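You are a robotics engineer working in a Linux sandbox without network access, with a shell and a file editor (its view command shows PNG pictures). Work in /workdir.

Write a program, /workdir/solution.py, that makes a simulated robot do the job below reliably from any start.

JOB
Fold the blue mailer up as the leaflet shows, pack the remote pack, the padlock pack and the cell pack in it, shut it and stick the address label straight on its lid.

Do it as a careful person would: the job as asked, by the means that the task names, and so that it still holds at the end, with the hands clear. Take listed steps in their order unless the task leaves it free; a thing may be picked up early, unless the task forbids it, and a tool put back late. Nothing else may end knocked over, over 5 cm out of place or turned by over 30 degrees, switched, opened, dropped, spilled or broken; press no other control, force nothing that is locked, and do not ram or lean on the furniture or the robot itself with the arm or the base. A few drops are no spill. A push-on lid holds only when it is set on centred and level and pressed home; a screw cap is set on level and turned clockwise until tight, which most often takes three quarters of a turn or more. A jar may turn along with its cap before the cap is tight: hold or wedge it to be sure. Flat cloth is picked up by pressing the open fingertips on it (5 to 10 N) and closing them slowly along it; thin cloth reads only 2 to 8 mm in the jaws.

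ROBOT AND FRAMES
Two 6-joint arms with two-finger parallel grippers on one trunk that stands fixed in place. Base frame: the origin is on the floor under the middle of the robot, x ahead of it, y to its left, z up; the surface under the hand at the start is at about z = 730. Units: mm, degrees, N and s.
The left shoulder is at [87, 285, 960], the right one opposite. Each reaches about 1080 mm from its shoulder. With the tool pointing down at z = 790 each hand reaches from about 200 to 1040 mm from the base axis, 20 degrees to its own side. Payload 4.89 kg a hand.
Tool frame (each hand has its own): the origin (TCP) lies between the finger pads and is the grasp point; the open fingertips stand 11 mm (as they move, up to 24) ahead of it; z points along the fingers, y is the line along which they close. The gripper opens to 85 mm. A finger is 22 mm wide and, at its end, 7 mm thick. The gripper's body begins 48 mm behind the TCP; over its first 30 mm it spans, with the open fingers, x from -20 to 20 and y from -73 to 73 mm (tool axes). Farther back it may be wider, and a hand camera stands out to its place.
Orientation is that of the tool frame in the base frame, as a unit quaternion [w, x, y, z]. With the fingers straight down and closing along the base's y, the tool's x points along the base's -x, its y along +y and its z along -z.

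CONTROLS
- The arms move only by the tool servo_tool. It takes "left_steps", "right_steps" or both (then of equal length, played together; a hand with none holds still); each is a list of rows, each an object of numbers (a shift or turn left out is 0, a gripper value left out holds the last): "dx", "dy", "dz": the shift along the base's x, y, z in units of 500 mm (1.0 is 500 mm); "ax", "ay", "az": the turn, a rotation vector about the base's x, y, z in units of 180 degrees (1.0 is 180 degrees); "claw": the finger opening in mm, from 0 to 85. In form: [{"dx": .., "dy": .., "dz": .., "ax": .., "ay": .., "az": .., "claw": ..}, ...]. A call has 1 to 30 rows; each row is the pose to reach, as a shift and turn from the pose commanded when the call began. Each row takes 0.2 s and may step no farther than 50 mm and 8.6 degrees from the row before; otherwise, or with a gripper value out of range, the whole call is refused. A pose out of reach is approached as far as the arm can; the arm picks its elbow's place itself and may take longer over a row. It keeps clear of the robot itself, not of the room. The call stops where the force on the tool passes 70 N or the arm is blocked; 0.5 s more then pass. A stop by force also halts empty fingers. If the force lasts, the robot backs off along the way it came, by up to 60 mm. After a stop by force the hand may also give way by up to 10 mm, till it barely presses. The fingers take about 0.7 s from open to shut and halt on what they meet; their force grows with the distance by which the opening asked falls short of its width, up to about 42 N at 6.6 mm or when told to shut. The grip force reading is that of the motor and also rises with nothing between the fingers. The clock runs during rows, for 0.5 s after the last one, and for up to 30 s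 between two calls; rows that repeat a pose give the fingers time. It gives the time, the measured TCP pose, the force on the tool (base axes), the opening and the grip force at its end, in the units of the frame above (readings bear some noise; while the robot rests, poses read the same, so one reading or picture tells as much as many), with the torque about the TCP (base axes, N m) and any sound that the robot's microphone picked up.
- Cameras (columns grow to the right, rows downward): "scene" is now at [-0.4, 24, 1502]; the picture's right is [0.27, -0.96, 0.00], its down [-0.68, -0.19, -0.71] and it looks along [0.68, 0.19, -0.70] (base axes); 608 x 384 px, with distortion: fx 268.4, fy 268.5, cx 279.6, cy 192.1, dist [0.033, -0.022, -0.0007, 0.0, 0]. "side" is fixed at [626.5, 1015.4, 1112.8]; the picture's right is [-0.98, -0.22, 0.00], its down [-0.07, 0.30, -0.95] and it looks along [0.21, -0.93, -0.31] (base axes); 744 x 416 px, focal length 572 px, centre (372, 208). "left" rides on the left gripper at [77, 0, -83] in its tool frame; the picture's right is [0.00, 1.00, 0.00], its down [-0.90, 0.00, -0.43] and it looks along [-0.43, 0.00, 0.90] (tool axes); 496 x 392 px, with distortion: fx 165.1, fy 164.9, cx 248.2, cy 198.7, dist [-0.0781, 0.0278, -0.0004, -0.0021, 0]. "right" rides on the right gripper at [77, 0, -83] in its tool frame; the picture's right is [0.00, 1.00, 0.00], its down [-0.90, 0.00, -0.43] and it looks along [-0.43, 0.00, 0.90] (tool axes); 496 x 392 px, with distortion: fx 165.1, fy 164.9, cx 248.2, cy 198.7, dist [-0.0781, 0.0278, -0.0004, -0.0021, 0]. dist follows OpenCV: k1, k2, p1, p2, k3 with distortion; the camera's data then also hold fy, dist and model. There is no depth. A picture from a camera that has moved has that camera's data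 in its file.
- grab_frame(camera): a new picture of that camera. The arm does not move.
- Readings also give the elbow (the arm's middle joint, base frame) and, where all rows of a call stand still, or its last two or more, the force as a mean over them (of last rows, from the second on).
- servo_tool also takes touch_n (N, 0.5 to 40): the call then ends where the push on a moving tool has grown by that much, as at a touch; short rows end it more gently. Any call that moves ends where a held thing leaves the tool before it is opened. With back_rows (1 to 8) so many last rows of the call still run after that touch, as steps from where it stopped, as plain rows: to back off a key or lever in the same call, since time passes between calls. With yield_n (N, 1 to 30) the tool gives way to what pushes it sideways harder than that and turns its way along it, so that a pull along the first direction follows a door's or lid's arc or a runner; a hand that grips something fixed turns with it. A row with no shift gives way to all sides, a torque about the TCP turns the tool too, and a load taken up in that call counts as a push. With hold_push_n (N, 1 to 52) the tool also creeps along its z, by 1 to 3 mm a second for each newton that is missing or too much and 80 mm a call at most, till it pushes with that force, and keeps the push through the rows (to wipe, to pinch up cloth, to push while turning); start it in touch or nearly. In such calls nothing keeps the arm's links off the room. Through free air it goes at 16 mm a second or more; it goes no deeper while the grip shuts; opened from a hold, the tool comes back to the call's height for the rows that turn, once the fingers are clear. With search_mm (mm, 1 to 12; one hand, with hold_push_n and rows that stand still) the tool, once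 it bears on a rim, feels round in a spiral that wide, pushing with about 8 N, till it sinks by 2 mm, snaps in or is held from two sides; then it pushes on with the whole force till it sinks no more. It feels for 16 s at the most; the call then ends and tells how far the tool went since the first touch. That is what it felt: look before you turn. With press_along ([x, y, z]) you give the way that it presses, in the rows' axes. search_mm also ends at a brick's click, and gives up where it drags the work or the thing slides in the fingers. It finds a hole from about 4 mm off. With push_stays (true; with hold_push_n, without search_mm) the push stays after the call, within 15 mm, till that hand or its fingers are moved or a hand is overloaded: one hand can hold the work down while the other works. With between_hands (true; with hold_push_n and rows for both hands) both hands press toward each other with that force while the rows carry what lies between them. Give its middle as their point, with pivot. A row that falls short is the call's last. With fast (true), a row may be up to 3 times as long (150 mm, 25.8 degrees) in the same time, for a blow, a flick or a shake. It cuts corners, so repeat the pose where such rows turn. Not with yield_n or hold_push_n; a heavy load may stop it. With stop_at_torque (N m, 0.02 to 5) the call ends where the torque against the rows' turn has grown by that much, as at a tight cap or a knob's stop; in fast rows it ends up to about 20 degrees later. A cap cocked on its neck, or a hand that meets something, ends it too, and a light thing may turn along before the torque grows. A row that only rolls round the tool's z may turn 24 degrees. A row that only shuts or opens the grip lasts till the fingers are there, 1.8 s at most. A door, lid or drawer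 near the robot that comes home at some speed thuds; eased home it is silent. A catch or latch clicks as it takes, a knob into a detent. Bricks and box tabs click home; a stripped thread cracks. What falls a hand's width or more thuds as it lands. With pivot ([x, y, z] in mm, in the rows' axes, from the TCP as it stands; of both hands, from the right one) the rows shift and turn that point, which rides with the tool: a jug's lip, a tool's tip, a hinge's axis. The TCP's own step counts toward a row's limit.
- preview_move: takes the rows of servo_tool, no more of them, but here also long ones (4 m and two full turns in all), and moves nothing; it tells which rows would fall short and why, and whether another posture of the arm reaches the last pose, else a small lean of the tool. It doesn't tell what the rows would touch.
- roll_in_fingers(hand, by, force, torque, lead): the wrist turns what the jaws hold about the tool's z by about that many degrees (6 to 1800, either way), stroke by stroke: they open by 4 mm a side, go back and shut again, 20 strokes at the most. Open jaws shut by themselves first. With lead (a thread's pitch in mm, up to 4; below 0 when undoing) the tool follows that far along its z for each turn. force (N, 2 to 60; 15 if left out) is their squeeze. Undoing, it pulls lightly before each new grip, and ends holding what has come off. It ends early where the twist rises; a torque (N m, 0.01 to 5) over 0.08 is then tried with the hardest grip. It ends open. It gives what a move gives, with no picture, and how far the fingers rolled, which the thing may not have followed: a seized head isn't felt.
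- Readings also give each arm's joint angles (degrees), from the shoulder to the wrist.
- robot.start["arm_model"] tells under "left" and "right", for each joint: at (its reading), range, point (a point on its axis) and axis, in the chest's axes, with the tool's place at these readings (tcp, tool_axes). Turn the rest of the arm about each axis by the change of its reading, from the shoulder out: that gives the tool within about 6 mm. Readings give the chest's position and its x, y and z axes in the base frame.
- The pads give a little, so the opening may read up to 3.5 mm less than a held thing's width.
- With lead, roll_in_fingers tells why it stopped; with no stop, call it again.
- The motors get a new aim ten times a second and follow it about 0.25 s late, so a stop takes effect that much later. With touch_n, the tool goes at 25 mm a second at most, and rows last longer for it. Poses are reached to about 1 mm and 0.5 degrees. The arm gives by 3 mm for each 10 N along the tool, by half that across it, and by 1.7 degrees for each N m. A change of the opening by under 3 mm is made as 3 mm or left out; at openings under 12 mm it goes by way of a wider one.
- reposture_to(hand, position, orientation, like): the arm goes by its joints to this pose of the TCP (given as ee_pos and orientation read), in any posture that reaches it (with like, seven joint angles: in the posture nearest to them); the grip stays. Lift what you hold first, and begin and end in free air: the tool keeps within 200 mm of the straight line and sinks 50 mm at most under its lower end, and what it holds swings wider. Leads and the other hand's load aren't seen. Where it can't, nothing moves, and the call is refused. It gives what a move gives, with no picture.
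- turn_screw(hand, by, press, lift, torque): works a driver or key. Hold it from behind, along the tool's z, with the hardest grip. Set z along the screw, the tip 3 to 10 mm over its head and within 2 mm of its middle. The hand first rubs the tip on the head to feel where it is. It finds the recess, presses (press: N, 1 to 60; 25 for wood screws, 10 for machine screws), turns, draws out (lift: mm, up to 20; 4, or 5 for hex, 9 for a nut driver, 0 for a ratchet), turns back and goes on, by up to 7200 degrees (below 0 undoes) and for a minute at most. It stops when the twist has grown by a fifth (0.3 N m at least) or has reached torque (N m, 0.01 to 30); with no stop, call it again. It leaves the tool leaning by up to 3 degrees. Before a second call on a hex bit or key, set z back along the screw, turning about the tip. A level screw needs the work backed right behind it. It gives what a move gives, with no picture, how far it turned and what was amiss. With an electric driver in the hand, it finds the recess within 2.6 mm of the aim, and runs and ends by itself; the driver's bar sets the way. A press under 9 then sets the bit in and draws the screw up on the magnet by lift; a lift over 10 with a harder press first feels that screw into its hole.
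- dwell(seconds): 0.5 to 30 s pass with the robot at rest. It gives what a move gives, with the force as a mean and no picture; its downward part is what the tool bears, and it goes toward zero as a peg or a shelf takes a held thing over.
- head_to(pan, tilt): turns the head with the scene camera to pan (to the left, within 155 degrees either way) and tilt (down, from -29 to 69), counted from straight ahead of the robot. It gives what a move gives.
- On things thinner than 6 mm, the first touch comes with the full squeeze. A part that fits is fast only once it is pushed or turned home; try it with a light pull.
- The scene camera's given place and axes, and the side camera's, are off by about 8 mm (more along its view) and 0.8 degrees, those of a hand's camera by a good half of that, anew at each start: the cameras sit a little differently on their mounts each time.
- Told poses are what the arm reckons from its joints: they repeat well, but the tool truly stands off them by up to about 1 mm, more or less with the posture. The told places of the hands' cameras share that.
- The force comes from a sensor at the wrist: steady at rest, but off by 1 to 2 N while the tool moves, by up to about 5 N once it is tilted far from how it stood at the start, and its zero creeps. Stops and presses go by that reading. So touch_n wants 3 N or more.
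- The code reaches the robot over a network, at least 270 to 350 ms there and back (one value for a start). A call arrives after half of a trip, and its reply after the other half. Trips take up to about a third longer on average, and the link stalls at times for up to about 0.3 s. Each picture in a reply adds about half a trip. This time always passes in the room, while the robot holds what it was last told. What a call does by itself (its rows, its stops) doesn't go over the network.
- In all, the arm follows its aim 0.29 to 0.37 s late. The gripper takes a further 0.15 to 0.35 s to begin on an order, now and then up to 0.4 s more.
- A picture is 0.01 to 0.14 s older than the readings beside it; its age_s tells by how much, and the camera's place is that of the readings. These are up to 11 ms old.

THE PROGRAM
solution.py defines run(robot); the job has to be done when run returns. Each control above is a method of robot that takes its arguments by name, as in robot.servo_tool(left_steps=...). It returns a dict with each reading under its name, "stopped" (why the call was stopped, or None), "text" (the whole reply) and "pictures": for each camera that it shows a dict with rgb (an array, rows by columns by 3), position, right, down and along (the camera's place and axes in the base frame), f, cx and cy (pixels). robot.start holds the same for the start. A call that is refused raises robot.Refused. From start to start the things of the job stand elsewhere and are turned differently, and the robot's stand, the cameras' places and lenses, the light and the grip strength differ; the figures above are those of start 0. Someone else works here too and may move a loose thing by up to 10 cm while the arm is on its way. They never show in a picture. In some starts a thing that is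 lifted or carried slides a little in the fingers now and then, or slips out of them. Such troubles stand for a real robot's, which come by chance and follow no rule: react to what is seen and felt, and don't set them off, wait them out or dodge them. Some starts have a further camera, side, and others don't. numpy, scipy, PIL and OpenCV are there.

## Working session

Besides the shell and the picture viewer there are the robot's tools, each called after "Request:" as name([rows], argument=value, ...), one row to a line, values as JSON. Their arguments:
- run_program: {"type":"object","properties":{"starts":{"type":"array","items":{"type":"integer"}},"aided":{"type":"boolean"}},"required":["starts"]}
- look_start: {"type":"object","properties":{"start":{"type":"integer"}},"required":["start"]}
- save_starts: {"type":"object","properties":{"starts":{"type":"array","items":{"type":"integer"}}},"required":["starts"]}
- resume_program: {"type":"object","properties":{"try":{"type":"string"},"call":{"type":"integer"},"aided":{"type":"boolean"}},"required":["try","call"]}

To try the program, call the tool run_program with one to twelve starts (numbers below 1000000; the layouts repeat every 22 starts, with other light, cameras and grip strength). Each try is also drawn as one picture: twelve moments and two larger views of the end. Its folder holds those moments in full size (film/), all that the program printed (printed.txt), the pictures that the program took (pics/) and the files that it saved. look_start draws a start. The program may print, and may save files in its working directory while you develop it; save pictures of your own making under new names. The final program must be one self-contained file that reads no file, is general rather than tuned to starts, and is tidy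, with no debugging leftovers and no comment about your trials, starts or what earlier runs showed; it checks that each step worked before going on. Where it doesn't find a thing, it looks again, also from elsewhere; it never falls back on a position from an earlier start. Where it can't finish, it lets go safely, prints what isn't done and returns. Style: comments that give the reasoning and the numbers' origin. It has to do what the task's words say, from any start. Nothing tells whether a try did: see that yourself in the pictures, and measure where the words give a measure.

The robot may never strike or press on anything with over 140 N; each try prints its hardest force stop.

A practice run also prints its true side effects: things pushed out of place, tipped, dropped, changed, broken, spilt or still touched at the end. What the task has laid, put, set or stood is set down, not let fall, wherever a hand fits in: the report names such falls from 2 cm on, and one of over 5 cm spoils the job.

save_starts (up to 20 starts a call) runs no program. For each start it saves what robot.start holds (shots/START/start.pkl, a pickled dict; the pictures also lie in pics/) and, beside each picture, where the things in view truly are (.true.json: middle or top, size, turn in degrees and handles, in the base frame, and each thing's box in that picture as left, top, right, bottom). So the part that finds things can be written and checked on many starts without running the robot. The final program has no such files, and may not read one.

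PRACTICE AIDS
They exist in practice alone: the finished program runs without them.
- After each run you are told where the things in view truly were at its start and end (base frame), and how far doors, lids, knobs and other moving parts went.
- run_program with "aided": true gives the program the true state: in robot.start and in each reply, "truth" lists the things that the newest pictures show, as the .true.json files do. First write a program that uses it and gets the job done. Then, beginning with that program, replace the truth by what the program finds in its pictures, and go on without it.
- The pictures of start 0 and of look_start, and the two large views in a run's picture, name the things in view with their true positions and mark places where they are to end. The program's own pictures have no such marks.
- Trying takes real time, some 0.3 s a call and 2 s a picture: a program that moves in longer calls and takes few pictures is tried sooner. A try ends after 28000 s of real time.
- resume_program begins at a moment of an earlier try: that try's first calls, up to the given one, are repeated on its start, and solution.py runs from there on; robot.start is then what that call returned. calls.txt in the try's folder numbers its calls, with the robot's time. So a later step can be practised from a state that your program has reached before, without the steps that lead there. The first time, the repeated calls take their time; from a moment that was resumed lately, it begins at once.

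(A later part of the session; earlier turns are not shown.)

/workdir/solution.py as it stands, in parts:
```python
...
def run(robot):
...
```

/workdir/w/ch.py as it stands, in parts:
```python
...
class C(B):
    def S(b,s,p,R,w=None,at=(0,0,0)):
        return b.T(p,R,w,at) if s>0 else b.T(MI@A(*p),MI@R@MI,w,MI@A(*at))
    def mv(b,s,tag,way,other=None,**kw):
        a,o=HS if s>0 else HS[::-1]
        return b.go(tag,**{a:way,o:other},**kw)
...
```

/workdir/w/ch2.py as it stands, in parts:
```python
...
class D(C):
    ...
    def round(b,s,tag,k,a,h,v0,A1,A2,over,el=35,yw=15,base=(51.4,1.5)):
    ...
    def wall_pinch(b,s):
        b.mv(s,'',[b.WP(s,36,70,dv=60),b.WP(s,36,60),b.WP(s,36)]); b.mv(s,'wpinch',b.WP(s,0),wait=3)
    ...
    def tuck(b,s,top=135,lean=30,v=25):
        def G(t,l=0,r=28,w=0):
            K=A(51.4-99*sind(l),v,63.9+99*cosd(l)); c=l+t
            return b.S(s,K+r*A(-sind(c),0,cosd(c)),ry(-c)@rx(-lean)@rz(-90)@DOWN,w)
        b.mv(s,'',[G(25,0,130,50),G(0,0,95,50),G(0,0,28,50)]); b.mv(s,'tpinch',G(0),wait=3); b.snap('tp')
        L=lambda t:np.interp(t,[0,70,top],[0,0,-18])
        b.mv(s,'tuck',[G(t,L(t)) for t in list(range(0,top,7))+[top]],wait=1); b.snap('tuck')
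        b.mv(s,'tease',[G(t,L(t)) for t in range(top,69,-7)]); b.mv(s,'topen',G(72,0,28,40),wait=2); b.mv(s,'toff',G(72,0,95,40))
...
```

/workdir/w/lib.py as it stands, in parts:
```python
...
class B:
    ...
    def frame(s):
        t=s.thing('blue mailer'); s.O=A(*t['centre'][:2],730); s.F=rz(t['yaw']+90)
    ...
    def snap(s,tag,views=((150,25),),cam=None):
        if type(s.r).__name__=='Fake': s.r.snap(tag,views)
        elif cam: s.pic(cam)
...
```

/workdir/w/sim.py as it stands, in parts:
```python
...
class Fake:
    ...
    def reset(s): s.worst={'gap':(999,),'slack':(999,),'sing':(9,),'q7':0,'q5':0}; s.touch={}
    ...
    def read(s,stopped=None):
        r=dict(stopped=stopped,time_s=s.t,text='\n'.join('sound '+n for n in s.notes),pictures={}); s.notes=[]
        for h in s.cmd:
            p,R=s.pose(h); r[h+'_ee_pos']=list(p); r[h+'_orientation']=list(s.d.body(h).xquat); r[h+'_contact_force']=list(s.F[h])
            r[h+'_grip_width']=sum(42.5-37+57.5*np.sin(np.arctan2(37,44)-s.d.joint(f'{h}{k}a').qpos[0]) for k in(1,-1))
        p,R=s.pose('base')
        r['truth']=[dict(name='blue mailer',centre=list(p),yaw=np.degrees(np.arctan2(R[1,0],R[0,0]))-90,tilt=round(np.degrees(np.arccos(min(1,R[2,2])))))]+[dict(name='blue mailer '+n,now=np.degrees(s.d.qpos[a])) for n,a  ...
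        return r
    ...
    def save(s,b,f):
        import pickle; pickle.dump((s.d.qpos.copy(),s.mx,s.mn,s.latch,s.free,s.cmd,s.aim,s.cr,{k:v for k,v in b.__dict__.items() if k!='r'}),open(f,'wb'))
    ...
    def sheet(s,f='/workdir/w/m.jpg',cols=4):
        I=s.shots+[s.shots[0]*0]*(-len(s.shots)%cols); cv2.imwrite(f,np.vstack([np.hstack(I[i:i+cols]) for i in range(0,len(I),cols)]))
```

```bash
cd /workdir; cat runs/021_start2/log.txt | cut -c1-230; cat w/sim.py
```

```text
#1 clear L(-175,42,100)F(-1,-3,0)w0 R(65,-88,104)F(0,0,-1)w0 M(-2,-1,2)y-1 
#5 fork L(-93,36,3)F(-1,-4,-1)w18 R(89,-199,120)F(0,0,-1)w0 M(1,0,3)y-2 t1 
#6 pinchf L(-93,36,20)F(0,-4,1)w4 R(89,-199,120)F(0,0,-1)w0 M(0,0,3)y-1 t1 f=20
#7 nom L(-90,35,20)F(-3,-4,1)w4 R(89,-199,120)F(0,0,-1)w0 M(4,0,3)y-1 t1 f=21
#9 press L(-89,35,20)F(-1,-4,1)w4 R(133,-59,11)F(-1,-1,4)w0 M(4,1,3)y-1 t1 f=21
#10 swing L(87,34,148)F(-4,-3,8)w4 R(133,-59,11)F(2,1,3)w0 M(67,0,53)y-2 t95 RO=-14 b=95 f=13
#11 ease L(-38,36,116)F(1,-3,-1)w3 R(133,-58,11)F(0,1,4)w0 M(24,0,41)y-2 t44 b=41 f=12 lid=4
#13 lay L(-90,36,20)F(-2,-4,2)w4 R(120,-193,98)F(0,0,-1)w0 M(6,1,2)y-1 t1 f=21
#14 front L(-49,35,48)F(4,-1,10)w5 R(120,-193,98)F(0,0,-1)w0 M(10,2,1)y-1 b=39 f=83
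#16 bear90 L(-51,37,47)F(-1,2,9)w3 R(46,-91,42)F(0,-3,0)w0 M(2,5,1)y0 RbE=87 b=41 f=90
#17 bear L(-51,37,47)F(-1,2,9)w3 R(66,-60,27)F(-1,-1,1)w0 M(2,5,1)y0 RbE=160 b=25 f=90
#18 bearoff L(-51,37,47)F(0,2,9)w3 R(39,-159,72)F(0,1,-1)w0 M(2,5,1)y0 RbE=83 f=90
#20 fear90 L(-50,36,48)F(0,0,9)w3 R(-24,-92,32)F(0,-1,0)w0 M(2,4,1)y0 RbE=83 RfE=90 b=31 f=89
#21 fear L(-52,37,47)F(-3,3,10)w3 R(-37,-61,32)F(5,-3,0)w0 M(0,3,1)y-2 RbE=83 RfE=172 b=32 f=90
#22 fearoff L(-51,37,47)F(-1,2,9)w3 R(-16,-160,57)F(0,1,-1)w0 M(0,3,1)y-2 RbE=83 RfE=92 b=32 f=90
#23 lifted L(-73,36,82)F(-1,-2,-1)w3 R(-15,-249,7)F(0,0,-1)w0 M(-3,3,22)y-1 t23 RfE=92 f=37
#24 under L(-73,36,82)F(0,-2,-1)w3 R(-15,-208,7)F(0,-1,-1)w0 M(-2,3,22)y-1 t23 RO=2 RbE=83 RfE=92 f=38
#25 lower L(-50,34,47)F(0,-3,10)w3 R(-15,-208,13)F(0,0,-1)w0 M(2,2,1)y-1 RI=5 RO=10 RT=6 RfE=92 b=33 f=89
#26 up L(-50,35,47)F(0,-3,10)w3 R(-1,-99,107)F(0,-2,-1)w0 M(2,2,1)y-1 RI=6 RO=83 RT=7 RbE=83 RfE=92 b=33 f=89
#27 open L(-50,35,47)F(0,-3,11)w3 R(0,-120,84)F(1,0,0)w68 M(2,2,1)y-1 RI=4 RO=85 RT=5 RbE=85 RfE=92 b=33 f=89
#28 x50 L(-50,35,47)F(0,-3,10)w3 R(0,-77,73)F(0,-2,0)w68 M(2,2,1)y-1 RI=13 RO=90 RT=34 RbE=90 RfE=92 b=33 f=89
#29 two L(-50,35,47)F(0,-2,10)w3 R(0,-73,68)F(0,-1,1)w69 M(2,2,1)y-1 RI=13 RO=90 RT=44 RbE=90 RfE=92 b=33 f=89
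#30 x135 L(-51,35,47)F(-1,-1,1)w3 R(0,-74,35)F(-1,1,2)w41 STOP:row 14 (right hand): the held thing left the tool; the commanded pose is now th M(2,2,1)y-1 RI=32 RO=90 RT=100 RbE=90 RfE=91 b=33 f=89
#31 down L(-50,35,48)F(-1,-1,1)w3 R(0,-78,8)F(0,1,1)w34 M(2,2,2)y-1 RI=57 RO=90 RT=100 RbE=90 RfE=90 b=33 f=89
#32 w28 L(-50,34,48)F(0,-4,1)w3 R(0,-80,9)F(-2,2,0)w28 M(2,1,2)y-1 RI=63 RO=89 RT=98 RbE=89 RfE=90 b=33 f=89
#33 w22 L(-50,35,48)F(0,-2,1)w3 R(0,-84,9)F(-1,1,-1)w32 STOP:row 3 (right hand): the held thing left the tool; the commanded pose is now the M(2,2,2)y-1 RI=78 RO=89 RT=86 RbE=88 RfE=89 b=33 f=89
#34 w16 L(-50,34,48)F(-1,-4,1)w3 R(0,-86,9)F(-1,5,1)w18 M(2,1,2)y-1 RI=96 RO=89 RT=76 RbE=89 RfE=89 b=33 f=89
#35 w10 L(-50,35,48)F(0,-3,0)w3 R(0,-89,10)F(0,3,1)w9 M(2,1,2)y-1 RI=108 RO=90 RT=72 RbE=89 RfE=90 b=33 f=89
#36 w0 L(-50,34,48)F(0,-4,0)w3 R(0,-89,9)F(-1,4,1)w9 M(2,1,2)y-1 RI=106 RO=90 RT=74 RbE=89 RfE=90 b=33 f=89
#38 open L(-50,35,48)F(0,-1,1)w3 R(0,-90,9)F(0,1,0)w30 M(2,2,2)y-1 RI=101 RO=90 RT=78 RbE=89 RfE=90 b=33 f=89
#39 away L(-50,35,48)F(0,-1,1)w3 R(0,-90,85)F(0,2,-1)w30 M(2,2,2)y-1 RI=101 RO=90 RT=78 RbE=89 RfE=90 b=33 f=89
#41 top L(-50,35,47)F(1,-1,-1)w3 R(0,-87,66)F(-2,0,11)w0 |heard: click M(2,2,2)y-1 RI=92 RO=90 RT=88 RbE=90 RfE=90 b=33 f=89
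#42 off L(-50,35,48)F(0,-1,0)w3 R(0,-88,85)F(0,0,-1)w0 M(2,2,2)y-1 RI=92 RO=90 RT=88 RbE=89 RfE=89 b=33 f=89
"""My own stand-in for planning: mailer + two floating grippers, arms only by IK."""
import mujoco, numpy as np, cv2
from scipy.spatial.transform import Rotation as Rot
A=lambda *x: np.array(x,float)
def ik(h,p,R):
    s=1 if h=='left' else -1; z=R[:,2]; W3=np.array(p)-242*z; c=A(60,420*s,960); d=W3-c; r=np.hypot(*d[:2])
    psi=np.arctan2(d[1],d[0])+s*np.arcsin(134/r); f=A(np.cos(psi),np.sin(psi),0); n=A(-f[1],f[0],0)
    a6=np.cross(z,n); sn=np.linalg.norm(a6); a6/=sn; W2=W3-100*a6; e=W2-c; x,y=e@f,e[2]; D=np.hypot(x,y)
    slack=817.3-D; D=min(D,817.2); t=np.arctan2(y,x)+np.arccos((425**2+D*D-392.3**2)/(2*425*D))
    E=c+425*(f*np.cos(t)+A(0,0,np.sin(t))); m=-s*n; W1=W2-127*m
    q7=np.degrees(np.arctan2(np.cross(a6,-R[:,0])@z,a6@-R[:,0]))
    q4=180-np.degrees(np.arccos((425**2+392.3**2-D*D)/(2*425*392.3))); q5=90-np.degrees(t)+q4+np.degrees(np.arctan2(a6[2],a6@f))
    caps=dict(upper=(c+138*m,E+138*m,56),elbow=(E-45*m,E+190*m,58),fore=(E+7*m,W1,42),w1=(W1-45*m,W2,41),w2=(W2-50*a6,W3,40),w3=(W3-50*z,W3+100*z,40),grip=(W3+100*z,W3+150*z,40))
    cam=np.array(p)+R@A(80,0,-92); caps['cam']=(cam-R[:,1]*8,cam+R[:,1]*8,24)
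    return slack,sn,q7,caps,q5
def segd(a,b,c,d):
    t=np.linspace(0,1,25)[:,None]; P=a+(b-a)*t; e=d-c; k=np.clip((P-c)@e/(e@e),0,1)[:,None]
    return np.linalg.norm(P-c-k*e,axis=1).min()
def armgap(cl,cr):
    return min((segd(a[0],a[1],b[0],b[1])-a[2]-b[2],i,j) for i,a in cl.items() for j,b in cr.items() if i not in('upper','elbow') or j not in('upper','elbow'))
PAN={}
def build(x,y,yaw,edge=610):
    meshes=[]
    def mesh(name,poly,rgb='.25 .42 .65 1',t=1.5):
        v=' '.join(f'{a/1e3} {b/1e3} {z/1e3}' for a,b in poly for z in(-t,t)); meshes.append(f'<mesh name="{name}" vertex="{v}"/>')
        return f'<geom name="{name}" type="mesh" mesh="{name}" class="card" rgba="{rgb}"/>'
    def body(name,pos,axis,L,poly,kids='',rgb='.25 .42 .65 1'):
        PAN[name]=L
        return f'<body name="{name}" pos="{pos[0]/1e3} {pos[1]/1e3} 0"><joint name="{name}" axis="{axis}" damping="{L*6e-6}" frictionloss="{L*4e-5}" armature="2e-5" stiffness="1" {'range="-100 100" solreflimit=".003 1" solimplimit=".99 .999 .001"' if 'top' in name else ''}/>{mesh(name,poly,rgb)}{kids}</body>'
    rect=lambda a,b,c,d:[(a,c),(b,c),(b,d),(a,d)]
    def sides(f): return ''.join(f(s,'left' if s>0 else 'right') for s in(1,-1))
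    ear=lambda k,nm:sides(lambda s,n:body(f'{n} {nm} ear',(0,s*89.8),f'{s} 0 0',57,[(k*a,s*b) for a,b in[(3.6,0),(3.2,42),(5,46),(43,46),(58.2,22),(58.5,0)]],rgb='.2 .6 .6 1'))
    front=body('front wall',(-51.4,0),'0 1 0',180,rect(-62,0,-89.8,89.8),ear(-1,'front'))
    wings=sides(lambda s,n:body(f'{n} lid wing',(0,s*81.8),f'{s} 0 0',93,[(a,s*b) for a,b in[(2,0),(5,14),(14,29),(28,43),(46.5,53.5),(76,53.5),(95,0)]],rgb='.5 .4 .7 1'))
    tuck=body('tuck',(99,0),'0 -1 0',154,[(0,-77),(40,-77),(53,-71),(59,-57),(59,57),(53,71),(40,77),(0,77)],rgb='.5 .4 .7 1')
    back=body('back wall',(51.4,0),'0 -1 0',180,rect(0,62.4,-89.8,89.8),ear(1,'back')+body('lid',(62.4,0),'0 -1 0',164,rect(0,100.5,-81.8,81.8),wings+tuck,'.35 .5 .8 1'))
    def side(s,n):
        inner=body(f'{n} inner wall',(0,s*6.6),f'{s} 0 0',97,[(-48.7,0),(48.7,0),(45,s*61.2),(-45,s*61.2)],rgb='.4 .6 .85 1')
        top=body(f'{n} wall top',(0,s*63),f'{s} 0 0',97,rect(-48.7,48.7,0,s*6.6),inner)
        return body(f'{n} outer wall',(0,s*93.4),f'{s} 0 0',105,rect(-52.5,52.5,0,s*63),top)
    mail=f'<body name="base" pos="{x/1e3} {y/1e3} .7315" euler="0 0 {yaw}"><freejoint/>{mesh("base",rect(-51.4,51.4,-93.4,93.4))}{front}{back}{sides(side)}</body>'
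    def grip(h):
        def fing(s):
            e=f'euler="0 0 {0 if s>0 else 180}"'; n=f'{h}{s}'
            return f'''<body {e} gravcomp="1"><body pos="0 .0132 -.0775" gravcomp="1"><joint name="{n}a" class="f"/><geom class="g" name="{n}link" type="box" size=".0195 .005 .030" pos="0 .0185 .022" euler="-40 0 0"/>
            <body pos="0 .037 .044" gravcomp="1"><joint name="{n}b" class="f"/><geom class="g" name="{n}fol" type="box" size=".0135 .013 .006" pos="0 .009 -.003" euler="-20 0 0"/>
            <geom class="g" name="{n}pad" type="box" size=".011 .0035 .01875" pos="0 -.0042 .02575" rgba=".6 .6 .6 1"/></body></body>
            <body pos="0 .0306 -.0835" gravcomp="1"><joint name="{n}c" class="f"/><geom class="g" name="{n}drv" type="box" size=".009 .02 .006" pos="0 .016 -.002"/><geom class="g" name="{n}cpl" type="box" size=".0135 .006 .027" pos="0 .0346 .0197" euler="-7 0 0"/></body></body>'''
        return f'''<body name="m{h}" mocap="true"/><body name="{h}" gravcomp="1"><freejoint name="{h}"/><inertial pos="0 0 0" mass="1" diaginertia=".006 .006 .006"/>
        <body gravcomp="1"><geom class="g" name="{h}palm" type="box" size=".02 .04 .014" pos="0 0 -.076"/></body><body gravcomp="1"><geom class="g" name="{h}body" type="cylinder" size=".039 .045" pos="0 0 -.127"/></body><body gravcomp="1"><geom class="g" name="{h}w3" type="cylinder" size=".04 .06" pos="0 0 -.232" rgba=".6 .8 .9 1"/></body>
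        <body gravcomp="1"><geom class="g" name="{h}cam" type="box" size=".021 .021 .012" pos=".082 0 -.094" euler="0 -25.5 0" rgba=".5 .1 .1 1"/></body><body gravcomp="1"><geom class="g" name="{h}brk" type="capsule" size=".007" fromto=".035 0 -.135 .08 0 -.105"/></body>{fing(1)}{fing(-1)}</body>'''
    act=''.join(f'<position joint="{h}{s}{j}" kp="{60 if j=="b" else 25}" kv=".2" forcerange="{"-9 9" if j=="b" else "-2.3 2.3"}"/>' for h in('left','right') for s in(1,-1) for j in 'ac')
    eq=''.join(f'<joint joint1="{h}{s}b" joint2="{h}{s}a" polycoef="0 -1 0 0 0" solref=".003 1" solimp=".99 .999 .001"/>' for h in('left','right') for s in(1,-1))
    return f'''<mujoco><option timestep=".001" integrator="implicitfast" cone="elliptic" impratio="10"/>
    <default><geom solref=".003 1" solimp=".97 .995 .001"/><default class="card"><geom density="160" friction=".37" contype="1" conaffinity="7"/></default>
    <default class="g"><geom rgba=".25 .25 .25 1" friction=".55" contype="2" conaffinity="4" mass=".02"/></default><default class="f"><joint axis="1 0 0" armature=".003" damping=".05"/></default></default>
    <asset>{"".join(meshes)}</asset><worldbody><geom name="table" type="box" size=".3 .7 .015" pos="{edge/1e3+.3} -.1 .715" rgba=".8 .68 .5 1" friction=".37" contype="4" conaffinity="0"/>{mail}{grip("left")}{grip("right")}</worldbody>
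    <contact>{"".join(f'<exclude body1="{n} outer wall" body2="{n} inner wall"/>' for n in("left","right"))}</contact><equality>{eq}</equality><actuator>{act}</actuator></mujoco>'''
def wang(w): return np.arctan2(37,44)-np.arcsin((37-(85-w)/2)/57.5)
class Fake:
    class Refused(Exception): pass
    def __init__(s,x=690,y=200,yaw=0,edge=610,angles={},quiet=False):
        s.m=m=mujoco.MjModel.from_xml_string(build(x,y,yaw,edge)); s.d=d=mujoco.MjData(m); s.t=0; s.shots=[]; s.notes=[]
        s.names=list(PAN); s.qa=np.array([m.joint(n).qposadr[0] for n in s.names]); s.ji=np.array([m.joint(n).id for n in s.names]); s.L=np.array([PAN[n] for n in s.names])
        s.mx=np.zeros(len(s.qa)); s.mn=s.mx.copy(); s.latch={}; s.free=0
        for n,(a,mx) in angles.items(): i=s.names.index(n); d.qpos[s.qa[i]]=np.radians(a); s.mx[i]=mx
        s.cmd={'left':[A(540,400,1000),np.diag([-1.,1,-1]),85.],'right':[A(560,-100,1000),np.diag([-1.,1,-1]),85.]}
        s.aim={h:[v[0].copy(),v[1].copy(),v[2]] for h,v in s.cmd.items()}
        for h,v in s.cmd.items(): d.joint(h).qpos[:]=[*v[0]/1e3,0,0,1,0]
        s.F={h:np.zeros(3) for h in s.cmd}; mujoco.mj_forward(m,d); s.reset(); s.run(0.3); s.start=s.read()
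    def reset(s): s.worst={'gap':(999,),'slack':(999,),'sing':(9,),'q7':0,'q5':0}; s.touch={}
    def crease(s):
        q=np.degrees(s.d.qpos[s.qa]); s.mx=np.maximum(s.mx,q); s.mn=np.minimum(s.mn,q)
        rest=lambda a:np.interp(a,[0,8,22,55,87,136,180],[0,0,7,25,43,75,102])
        s.cr=getattr(s,'cr',0*q)+(q>s.mx-3)*(.055*s.mx-getattr(s,'cr',0*q))*.004/8; r=rest(s.mx)-rest(-s.mn)+s.cr; big=np.maximum(s.mx,-s.mn); M=np.interp(big,[0,8,14,40,180],[0,.13,.18,.16,.17])*s.L/180
        k=np.where(big<8,.13/8*s.L/180,M/np.maximum(big-rest(big),1))
        for n,v in s.latch.items(): i=s.names.index(n); r[i]=v; k[i]=.1
        s.m.qpos_spring[s.qa]=np.radians(r); s.m.jnt_stiffness[s.ji]=np.degrees(k)
        for n in('left','right'):
            a=[q[s.names.index(f'{n} {x}')] for x in('outer wall','wall top','inner wall')]
            if abs(a[0]-90)<5 and abs(sum(a)-270)<4 and f'{n} outer wall' not in s.latch:
                s.notes.append('click'); s.latch.update({f'{n} {x}':90 for x in('outer wall','wall top','inner wall')})
        for n in('front wall','back wall'):
            if n not in s.latch and 'right outer wall' in s.latch and q[s.names.index(n)]>88.5 and (n!='front wall' or s.free): s.notes.append('click'); s.latch[n]=89
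        s.free=getattr(s,'free',0) or ('right outer wall' in s.latch and q[s.names.index('front wall')]<86)
    def pose(s,h): b=s.d.body(h); return b.xpos*1e3,b.xmat.reshape(3,3).copy()
    def run(s,T,frm=None):
        m,d=s.m,s.d; n=int(round(T/.004)); rv={h:Rot.from_matrix(s.cmd[h][1]@frm[h][1].T).as_rotvec() for h in frm or{}}
        Q=np.zeros(4);q0=np.zeros(4);dq=np.zeros(4);e=np.zeros(3);Qs={}
        for h in s.cmd:
            R=Rot.from_rotvec(np.outer(np.arange(1,n+1)/n,rv[h]))*Rot.from_matrix(frm[h][1]) if h in rv else Rot.from_matrix(np.tile(s.cmd[h][1],(n,1,1)))
            Qs[h]=R.as_quat()[:,[3,0,1,2]]
        for i in range(n):
            for k,(h,(p,R,w)) in enumerate(s.cmd.items()):
                if h in rv: p=frm[h][0]+(p-frm[h][0])*(i+1)/n
                b=d.body(h); j=d.joint(h); Rb=b.xmat.reshape(3,3); err=p/1e3-b.xpos; z=Rb[:,2]
                F=6700*err-3400*z*(z@err)-130*j.qvel[:3]; mujoco.mju_subQuat(e,Qs[h][i],b.xquat)
                d.xfrc_applied[b.id]=np.r_[F,Rb@(34*e-.8*j.qvel[3:])]; s.F[h]=-F
                s.aim[h][2]+=np.clip(w-s.aim[h][2],-.5,.5); d.ctrl[4*k:4*k+4]=wang(s.aim[h][2])
            s.crease(); mujoco.mj_step(m,d,4)
        s.t+=T; f=np.zeros(6)
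        for i,c in enumerate(d.contact):
            a,b=m.geom(c.geom1).name,m.geom(c.geom2).name
            if (a[-3:] in('pad','fol','ink','cpl','drv','alm','ody','cam','brk','tw3'))!=(b[-3:] in('pad','fol','ink','cpl','drv','alm','ody','cam','brk','tw3')):
                mujoco.mj_contactForce(m,d,i,f); key='~'.join(sorted((a,b))).replace('left','L').replace('right','R').replace('-1','').replace('1','').replace(' ',''); s.touch[key]=max(s.touch.get(key,0),f[0])
        K={h:ik(h,*s.cmd[h][:2]) for h in s.cmd}
        s.worst['gap']=min(s.worst['gap'],armgap(K['left'][3],K['right'][3]))
        if np.linalg.norm(s.cmd['left'][0]-s.cmd['right'][0])<300:
            if not hasattr(s,'G'):
                s.G=[[g for g in range(m.ngeom) if m.geom(g).name.startswith(h) and ' ' not in m.geom(g).name] for h in s.cmd]; s.GP={}
                for g in s.G[0]+s.G[1]:
                    z=m.geom_size[g]; t=m.geom_type[g]
                    if t==6: P=np.array(np.meshgrid(*[np.linspace(-x,x,max(2,int(x/.008)+1)) for x in z])).reshape(3,-1).T
                    else: P=np.array([(z[0]*np.cos(a),z[0]*np.sin(a),h) for a in np.arange(16)*np.pi/8 for h in np.linspace(-z[1],z[1],6)])
                    s.GP[g]=P
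            from scipy.spatial import cKDTree
            W=[[(s.GP[g]@d.geom_xmat[g].reshape(3,3).T+d.geom_xpos[g],g) for g in G] for G in s.G]
            P=[np.vstack([w[0] for w in x]) for x in W]; I=[np.concatenate([[w[1]]*len(w[0]) for w in x]) for x in W]
            D,j=cKDTree(P[1]).query(P[0]); i=D.argmin()
            s.worst['gap']=min(s.worst['gap'],(1e3*D[i]-4,m.geom(I[0][i]).name,m.geom(I[1][j[i]]).name))
        for h in K: s.worst['q5']=max(s.worst['q5'],K[h][4]); s.worst['q7']=max(s.worst['q7'],abs(K[h][2])); s.worst['slack']=min(s.worst['slack'],(K[h][0],h)); s.worst['sing']=min(s.worst['sing'],(K[h][1],h))
    def read(s,stopped=None):
        r=dict(stopped=stopped,time_s=s.t,text='\n'.join('sound '+n for n in s.notes),pictures={}); s.notes=[]
        for h in s.cmd:
            p,R=s.pose(h); r[h+'_ee_pos']=list(p); r[h+'_orientation']=list(s.d.body(h).xquat); r[h+'_contact_force']=list(s.F[h])
            r[h+'_grip_width']=sum(42.5-37+57.5*np.sin(np.arctan2(37,44)-s.d.joint(f'{h}{k}a').qpos[0]) for k in(1,-1))
        p,R=s.pose('base')
        r['truth']=[dict(name='blue mailer',centre=list(p),yaw=np.degrees(np.arctan2(R[1,0],R[0,0]))-90,tilt=round(np.degrees(np.arccos(min(1,R[2,2])))))]+[dict(name='blue mailer '+n,now=np.degrees(s.d.qpos[a])) for n,a in zip(s.names,s.qa)]
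        return r
    def report(s):
        w=s.worst; o=f" gap{w['gap'][0]:.0f}{w['gap'][1:]}"*bool(w['gap'][0]<30)+f" slack{w['slack'][0]:.0f}{w['slack'][1][0] if len(w['slack'])>1 else ''}"*bool(w['slack'][0]<40)+f" sing{w['sing'][0]:.2f}"*bool(w['sing'][0]<.4)
        o+=f" q5={w['q5']:.0f}"*bool(w['q5']>258)+f" q7={w['q7']:.0f}"*bool(w['q7']>150)+' '+' '.join(f'{k}:{v:.0f}' for k,v in s.touch.items() if v>.3); s.reset(); return o
    def servo_tool(s,left_steps=None,right_steps=None,touch_n=None,**kw):
        S={h:v for h,v in(('left',left_steps),('right',right_steps)) if v}; c0={h:list(s.cmd[h]) for h in S}; F0={h:s.F[h].copy() for h in S}
        for i in range(len(next(iter(S.values())))):
            new={}
            for h,v in S.items():
                r=v[i]; new[h]=[c0[h][0]+500*A(*(r.get(k,0) for k in('dx','dy','dz'))),Rot.from_rotvec(np.pi*A(*(r.get(k,0) for k in('ax','ay','az')))).as_matrix()@c0[h][1],r.get('claw',s.cmd[h][2])]
            n=max(1,int(max(np.linalg.norm(new[h][0]-s.cmd[h][0]) for h in S)/1)) if touch_n else 1; old={h:list(s.cmd[h]) for h in S}
            for j in range(1,n+1):
                frm={h:list(s.cmd[h]) for h in S}
                for h in S: s.cmd[h]=[old[h][0]+(new[h][0]-old[h][0])*j/n,*new[h][1:]]
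                s.run(.2 if n==1 else .04,frm)
                if touch_n and any(np.linalg.norm(s.F[h]-F0[h])>touch_n+3.3 for h in S):
                    for h in s.cmd: s.cmd[h][0]=s.pose(h)[0]
                    s.run(.3); return s.read('stopped in touch')
        s.run(.3); return s.read()
    def dwell(s,seconds):
        s.run(min(seconds,.5)); q=np.degrees(s.d.qpos[s.qa]); s.cr+=(q>s.mx-3)*(.055*s.mx-s.cr)*(1-np.exp(-seconds/8)); s.run(.2); return s.read()
    def save(s,b,f):
        import pickle; pickle.dump((s.d.qpos.copy(),s.mx,s.mn,s.latch,s.free,s.cmd,s.aim,s.cr,{k:v for k,v in b.__dict__.items() if k!='r'}),open(f,'wb'))
    def load(s,b,f):
        import pickle; s.d.qpos[:],s.mx,s.mn,s.latch,s.free,s.cmd,s.aim,s.cr,D=pickle.load(open(f,'rb')); b.__dict__.update(D); mujoco.mj_forward(s.m,s.d); s.run(.2); s.reset()
    def view(s,az,el,ctr=None,W=400,H=330,span=420):
        ctr=s.pose('base')[0]+A(0,0,60) if ctr is None else ctr; a,e=np.radians([az,el]); f=-A(np.cos(a)*np.cos(e),np.sin(a)*np.cos(e),np.sin(e)); r=np.cross(f,[0,0,1]); r/=np.linalg.norm(r); dn=np.cross(f,r)
        X,Y=np.meshgrid((np.arange(W)-W/2)*span/W,(np.arange(H)-H/2)*span/W); V=f*1500+X[...,None]*r+Y[...,None]*dn; V/=np.linalg.norm(V,axis=2,keepdims=True)
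        g=np.zeros(W*H,np.int32); D=np.zeros(W*H); N=np.zeros((W*H,3)); o=(ctr-1500*f)/1e3; V=V.reshape(-1,3)
        for i in range(W*H): mujoco.mj_ray(s.m,s.d,o,V[i],None,1,-1,g[i:i+1],N[i])
        sh=.55+.45*np.abs(N.reshape(-1,3)@(A(.3,.5,.8))); im=np.where(g[:,None]<0,1,s.m.geom_rgba[g,:3]*sh[:,None]).reshape(H,W,3); g=g.reshape(H,W)
        im[1:,1:][(g[1:,1:]!=g[:-1,1:])|(g[1:,1:]!=g[1:,:-1])]*=.4
        return (np.clip(im,0,1)[...,::-1]*255).astype(np.uint8)
    def grab_frame(s,camera): return dict(s.read(),pictures={camera:None})
    def snap(s,tag,views=((150,25),)):
        for v in views:
            im=s.view(*v).copy(); cv2.putText(im,tag,(4,14),0,.5,(0,0,200)); s.shots.append(im)
    def sheet(s,f='/workdir/w/m.jpg',cols=4):
        I=s.shots+[s.shots[0]*0]*(-len(s.shots)%cols); cv2.imwrite(f,np.vstack([np.hstack(I[i:i+cols]) for i in range(0,len(I),cols)]))
```

View /workdir/runs/026_start2/film.png

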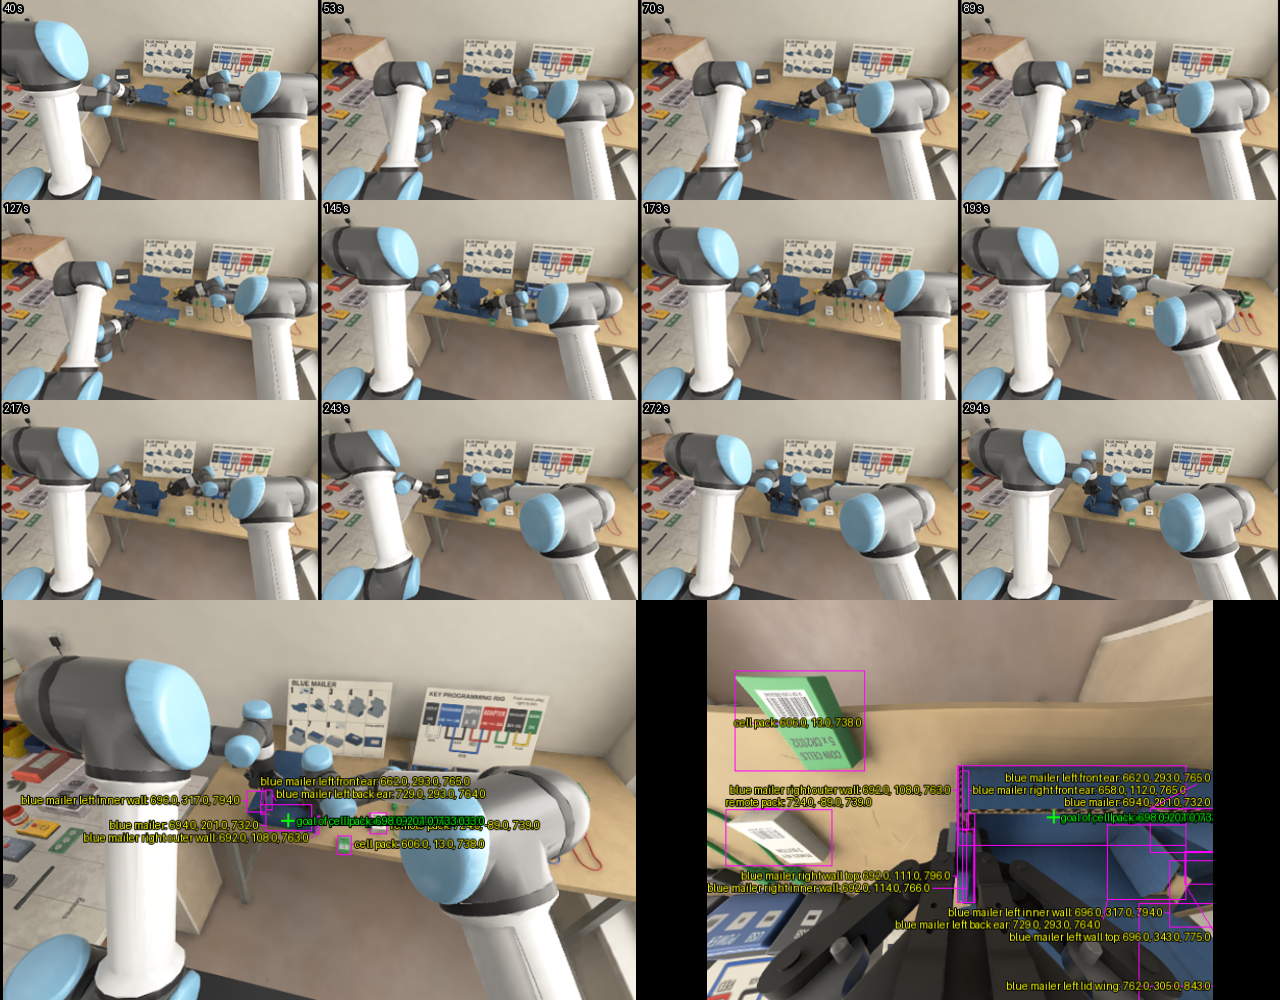

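```bash
cd /workdir/w; for f in t5 t6 t7 t7b t8; do echo "--- $f"; cat $f.py; done; sed -n 64,80p ../runs/026_start2/calls.txt | cut -c1-150; nproc; free -g
```

```text
--- t5
from ch2 import *; from sim import *
r=Fake(y=200); b=D(r); b.frame(); s=-1
b.snap=lambda t,cam=None:None
b.pinch_front(s); b.swing(s); del b.snap; r.save(b,'s1.pk')
--- t6
from ch2 import *; from sim import *
r=Fake(y=200); b=D(r); r.load(b,'s1.pk'); s=-1
V=((250,20),(300,30))
b.snap=lambda t,cam=None:r.snap(t,V)
b.over_back(s); r.sheet(); del b.snap; r.save(b,'s1b.pk')
--- t7
from ch2 import *; from sim import *
r=Fake(y=200); b=D(r); r.load(b,'s1b.pk'); s=-1
V=((250,20),)
b.snap=lambda t,cam=None:None
b.front_up(s)
b.round(s,'fear',-1,90,30,89.8,34,28,2)
b.round(s,'bear',1,84,14,89.8,37,30,4)
print('--')
b.under5(s); b.side_off(s); b.nudge2(s); b.side_on(s)
--- t7b
from ch2 import *; from sim import *
r=Fake(y=200); b=D(r); r.load(b,'s1b.pk'); s=-1
V=((250,20),)
b.snap=lambda t,cam=None:r.snap(t,V) if t in('nudge','lifted','up','shut','wpinch','fear','bear') else None
b.front_up(s)
b.round(s,'fear',-1,90,30,89.8,34,28,2)
b.round(s,'bear',1,84,14,89.8,37,30,7)
b.nudge_back(s)
r.sheet()
--- t8
from ch2 import *; from sim import *
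import sys
r=Fake(y=200); b=D(r); r.load(b,'s1b.pk'); s=-1
b.snap=lambda t,cam=None:None
b.front_up(s); r.save(b,'s1c.pk') if 0 else None
k=1;a=88;h=float(sys.argv[1]);A1=34;A2=33;el=35;yw=float(sys.argv[2])
e1=A(0,1,0); e3=A(k*cosd(a),0,sind(a)); e2=A(-k*sind(a),0,cosd(a)); O=A(k*51.4,89.8,1.5)+h*e3
d=-cosd(el)*(cosd(yw)*e1+sind(yw)*e2)-sind(el)*e3; R=ori(d,(-1,0,0))
Q=lambda x,y,up=0:b.S(s,O+x*e1+y*e2+A(0,0,up),R,0)
b.mv(s,'',[Q(85,-35,25),Q(A1,-32)])
for t in range(0,91,15): b.mv(s,f't{t}',Q(A1*cosd(t)+2,A2*sind(t)),step=12); r.snap(f't{t}',((250,30),))
r.sheet()
64 197.0 s servo_tool
65 198.6 s servo_tool
66 200.2 s servo_tool
67 202.1 s servo_tool
68 202.5 s grab_frame
69 204.6 s servo_tool
70 205.9 s servo_tool
71 207.7 s servo_tool
72 209.5 s servo_tool
73 210.6 s servo_tool
74 214.4 s servo_tool
75 217.2 s servo_tool
76 221.3 s servo_tool
77 222.7 s servo_tool
78 223.8 s servo_tool
79 227.4 s servo_tool
80 229.1 s servo_tool
2
               total        used        free      shared  buff/cache   available
Mem:               3           0           3           0           0           3
Swap:              0           0           0
```

View /workdir/w/leaf.png

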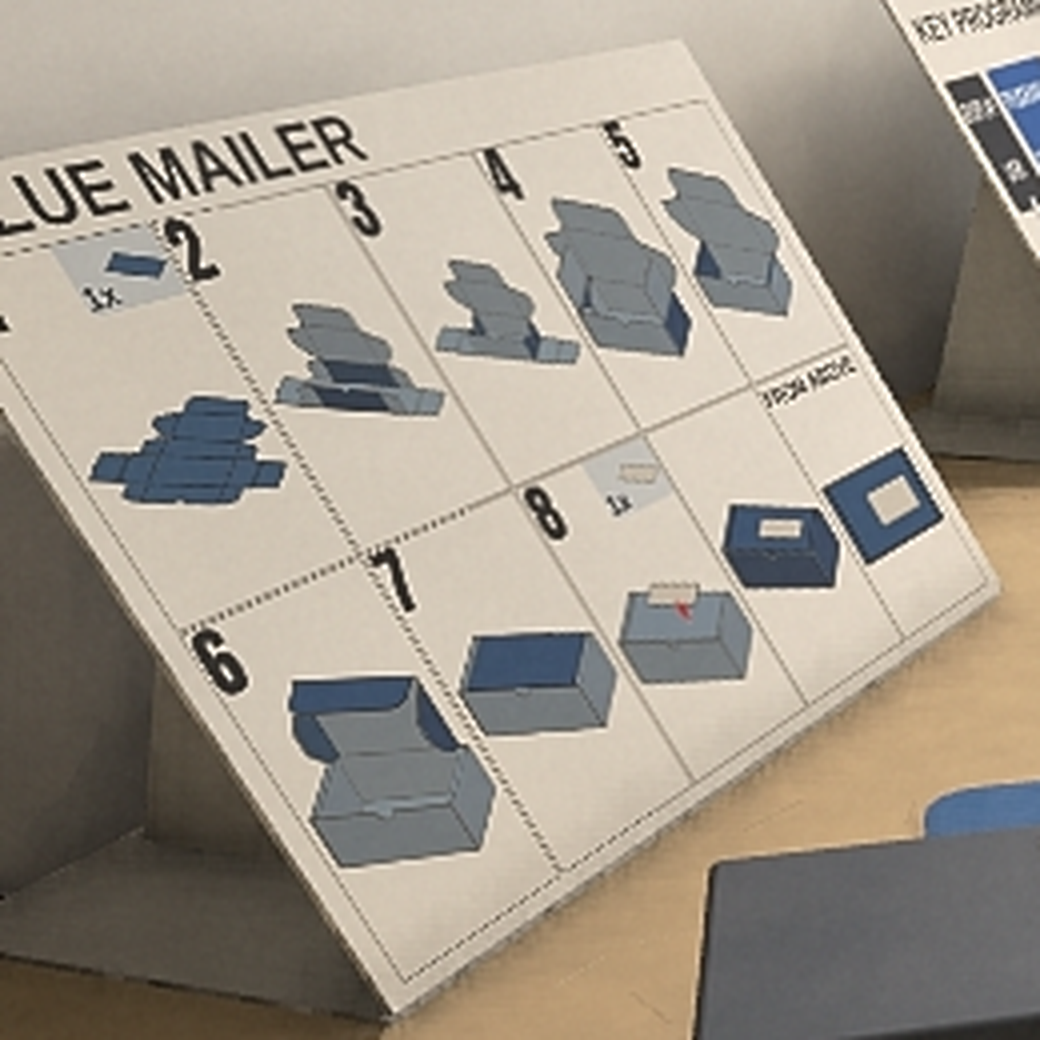

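```bash
cd /workdir/w; cat > t9.py <<'E'
from ch2 import *; from sim import *
def erected(x=700,y=150,**kw):
    an={}
    for n in('left','right'):
        for x_ in('outer wall','wall top','inner wall'): an[f'{n} {x_}']=(90,90)
        for x_ in('front ear','back ear'): an[f'{n} {x_}']=(90,165)
    an['front wall']=(90,90); an['back wall']=(90,139); an.update(kw)
    r=Fake(x=x,y=y,angles=an); r.latch.update({k:90 for k in an if 'wall' in k}); r.run(.5); r.start=r.read(); r.reset()
    return r
if __name__=='__main__':
    r=erected(); b=D(r); b.frame(); s=-1
    V=((250,20),)
    b.snap=lambda t,cam=None:r.snap(t,V)
    b.log('start')
    b.wall_pinch(1)
    b.tuck(s)
    r.sheet()
E
time python t9.py
```

```text
#0 start L(-158,250,259)F(0,0,0)w85 R(-138,-250,259)F(0,0,0)w85 M(0,0,2)y0 LI=90 LO=90 LT=90 LbE=90 LfE=90 RI=90 RO=90 RT=90 RbE=90 RfE=90 b=90 f=90 
#2 wpinch L(-5,90,32)F(0,0,0)w9 R(-138,-250,259)F(0,0,0)w85 M(0,0,2)y0 LI=90 LO=90 LT=90 LbE=89 LfE=89 RI=90 RO=90 RT=90 RbE=90 RfE=90 b=90 f=90 Louterwall~Lpad:14 Linnerwall~Lpad:26
#4 tpinch L(-5,90,32)F(0,1,-1)w9 R(51,-25,191)F(0,-1,0)w3 M(2,0,2)y-0 LI=90 LO=90 LT=90 LbE=89 LfE=89 RI=90 RO=90 RT=90 RbE=90 RfE=90 b=90 f=90 Louterwall~Lpad:38 Linnerwall~Lpad:27 Rpad~tuck:6
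#5 tuck L(-4,90,31)F(5,-3,-3)w9 R(57,-25,149)F(-11,2,32)w4 M(6,0,2)y1 LI=90 LO=90 LT=90 LbE=89 LfE=89 RI=90 RO=90 RT=90 RbE=90 RfE=90 b=88 f=90 lid=-11 tuck=126 Rpad~tuck:22 Louterwall~Lpad:38 Linnerwall~Lpad:28 Routerwall~Rbody:12 Rwalltop~Rbody:4
#6 tease L(-5,90,32)F(0,1,0)w9 R(26,-25,172)F(0,0,0)w3 M(4,0,2)y-0 LI=90 LO=90 LT=90 LbE=89 LfE=89 RI=90 RO=90 RT=90 RbE=90 RfE=90 b=91 f=90 tuck=70 Rpad~tuck:19 Louterwall~Lpad:30 Linnerwall~Lpad:20 Routerwall~Rbody:11 Rwalltop~Rbody:4
#7 topen L(-5,90,32)F(0,0,-1)w9 R(25,-25,172)F(0,0,0)w40 M(4,0,2)y-0 LI=90 LO=90 LT=90 LbE=89 LfE=89 RI=90 RO=90 RT=90 RbE=90 RfE=90 b=90 f=90 tuck=71 Louterwall~Lpad:31 Linnerwall~Lpad:22
#8 toff L(-5,90,32)F(0,0,-1)w9 R(-39,-25,192)F(0,0,0)w40 M(4,0,2)y0 LI=90 LO=90 LT=90 LbE=89 LfE=89 RI=90 RO=90 RT=90 RbE=90 RfE=90 b=90 f=90 tuck=71 Louterwall~Lpad:26 Linnerwall~Lpad:20
real	0m10.863s
user	0m10.506s
sys	0m0.200s
```

View /workdir/w/m.jpg

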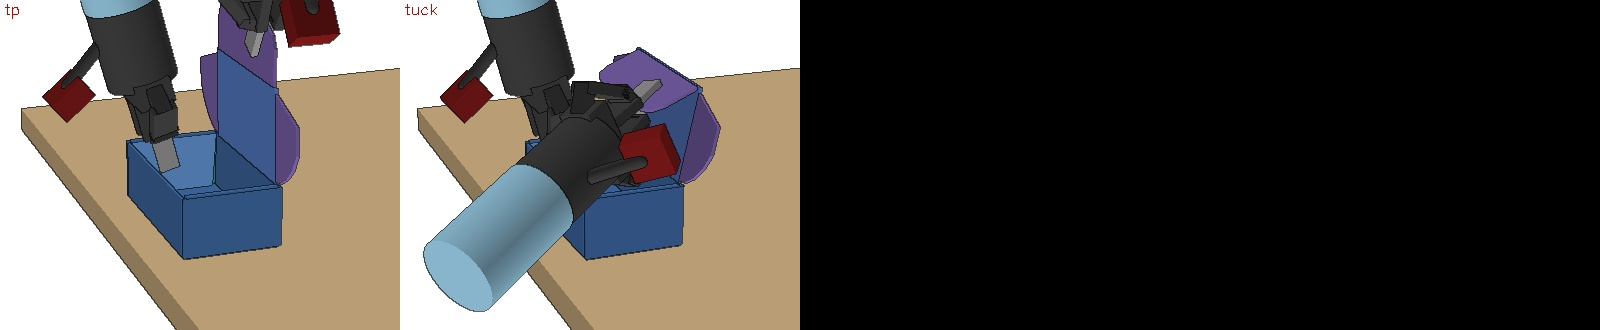

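```bash
cd /workdir/w; cat > ch3.py <<'E'
from ch2 import *
class G(D):
    def tuck(b,s,top=135,lean=30,v=25,back=45):
        def G(t,l=0,r=28,w=0):
            K=A(51.4-99*sind(l),v,63.9+99*cosd(l)); c=l+t
            return b.S(s,K+r*A(-sind(c),0,cosd(c)),ry(-c)@rx(-lean)@rz(-90)@DOWN,w)
        b.mv(s,'',[G(25,0,130,50),G(0,0,95,50),G(0,0,28,50)]); b.mv(s,'tpinch',G(0),wait=3); b.snap('tp')
        L=lambda t:np.interp(t,[0,55,top],[0,0,-back])
        b.mv(s,'tuck',[G(t,L(t)) for t in list(range(0,top,7))+[top]],wait=1); b.snap('tuck')
        b.mv(s,'tease',[G(t,l) for t,l in zip(np.linspace(top,78,8),np.linspace(-back,10,8))]+[G(76,-5)]); b.mv(s,'topen',G(76,-5,28,40),wait=2); b.mv(s,'toff',G(76,-5,95,40))
E
cat > t10.py <<'E'
from ch3 import *; from t9 import *
r=erected(); b=G(r); b.frame(); s=1
V=((250,20),(180,10))
b.snap=lambda t,cam=None:r.snap(t,V)
b.wall_pinch(-s)
b.tuck(s); b.snap('t')
b.round(s,'wing',1,92,55,81.8,36,30,2,el=10,base=(51.4,63.9))
r.sheet(); del b.snap; r.save(b,'s4.pk')
E
time python t10.py | sed -E 's/L[IOT]=[0-9]+ //g; s/R[IOT]=[0-9]+ //g; s/[LR][bf]E=[0-9]+ //g'
```

```text
#2 wpinch L(-158,250,259)F(0,0,0)w85 R(-5,-90,32)F(0,0,0)w9 M(0,0,2)y0 b=90 f=90 Routerwall~Rpad:31 Rinnerwall~Rpad:25
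#4 tpinch L(51,25,191)F(0,1,1)w3 R(-5,-90,31)F(0,0,-2)w9 M(2,0,2)y-0 b=90 f=90 Routerwall~Rpad:35 Rinnerwall~Rpad:30 Lpad~tuck:5
#5 tuck L(94,25,135)F(3,1,7)w3 R(-5,-90,32)F(-2,0,1)w9 M(0,0,4)y0 t2 b=90 f=90 lid=-41 tuck=134 Lpad~tuck:9 Routerwall~Rpad:35 Rinnerwall~Rpad:25
#6 tease L(34,25,172)F(1,-1,1)w3 R(-5,-90,31)F(-1,1,-1)w9 M(2,0,3)y0 t1 b=91 f=90 lid=-5 tuck=76 q5=261 Lpad~tuck:8 Routerwall~Rpad:37 Rinnerwall~Rpad:34 Rbody~tuck:8
#7 topen L(34,25,172)F(0,0,0)w40 R(-5,-90,32)F(0,0,-1)w9 M(2,0,3)y0 t2 b=90 f=90 lid=-18 tuck=77 Routerwall~Rpad:23 Rinnerwall~Rpad:26
#8 toff L(-30,25,193)F(0,0,0)w40 R(-5,-90,32)F(0,0,0)w9 M(2,0,3)y0 t2 b=90 f=90 lid=-18 tuck=76 Routerwall~Rpad:39 Rinnerwall~Rpad:24
#10 wing90 L(19,84,118)F(0,0,0)w0 R(-5,-90,32)F(0,0,0)w9 M(3,0,4)y0 t3 LlidW=11 b=90 f=90 lid=-18 tuck=76 sing0.18 Routerwall~Rpad:35 Rinnerwall~Rpad:28 Llidwing~Lpad:20
#11 wing L(36,50,118)F(0,0,0)w0 R(-5,-90,32)F(0,0,-1)w9 M(3,0,4)y0 t3 LlidW=11 b=90 f=90 lid=-18 tuck=76 sing0.16 Routerwall~Rpad:27 Rinnerwall~Rpad:29
#12 wingoff L(12,152,143)F(0,0,0)w-0 R(-5,-90,32)F(0,0,0)w9 M(4,0,4)y-0 t3 LlidW=11 b=90 f=90 lid=-18 tuck=76 sing0.17 Routerwall~Rpad:21 Rinnerwall~Rpad:21
real	0m17.097s
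user	0m16.698s
sys	0m0.193s
```

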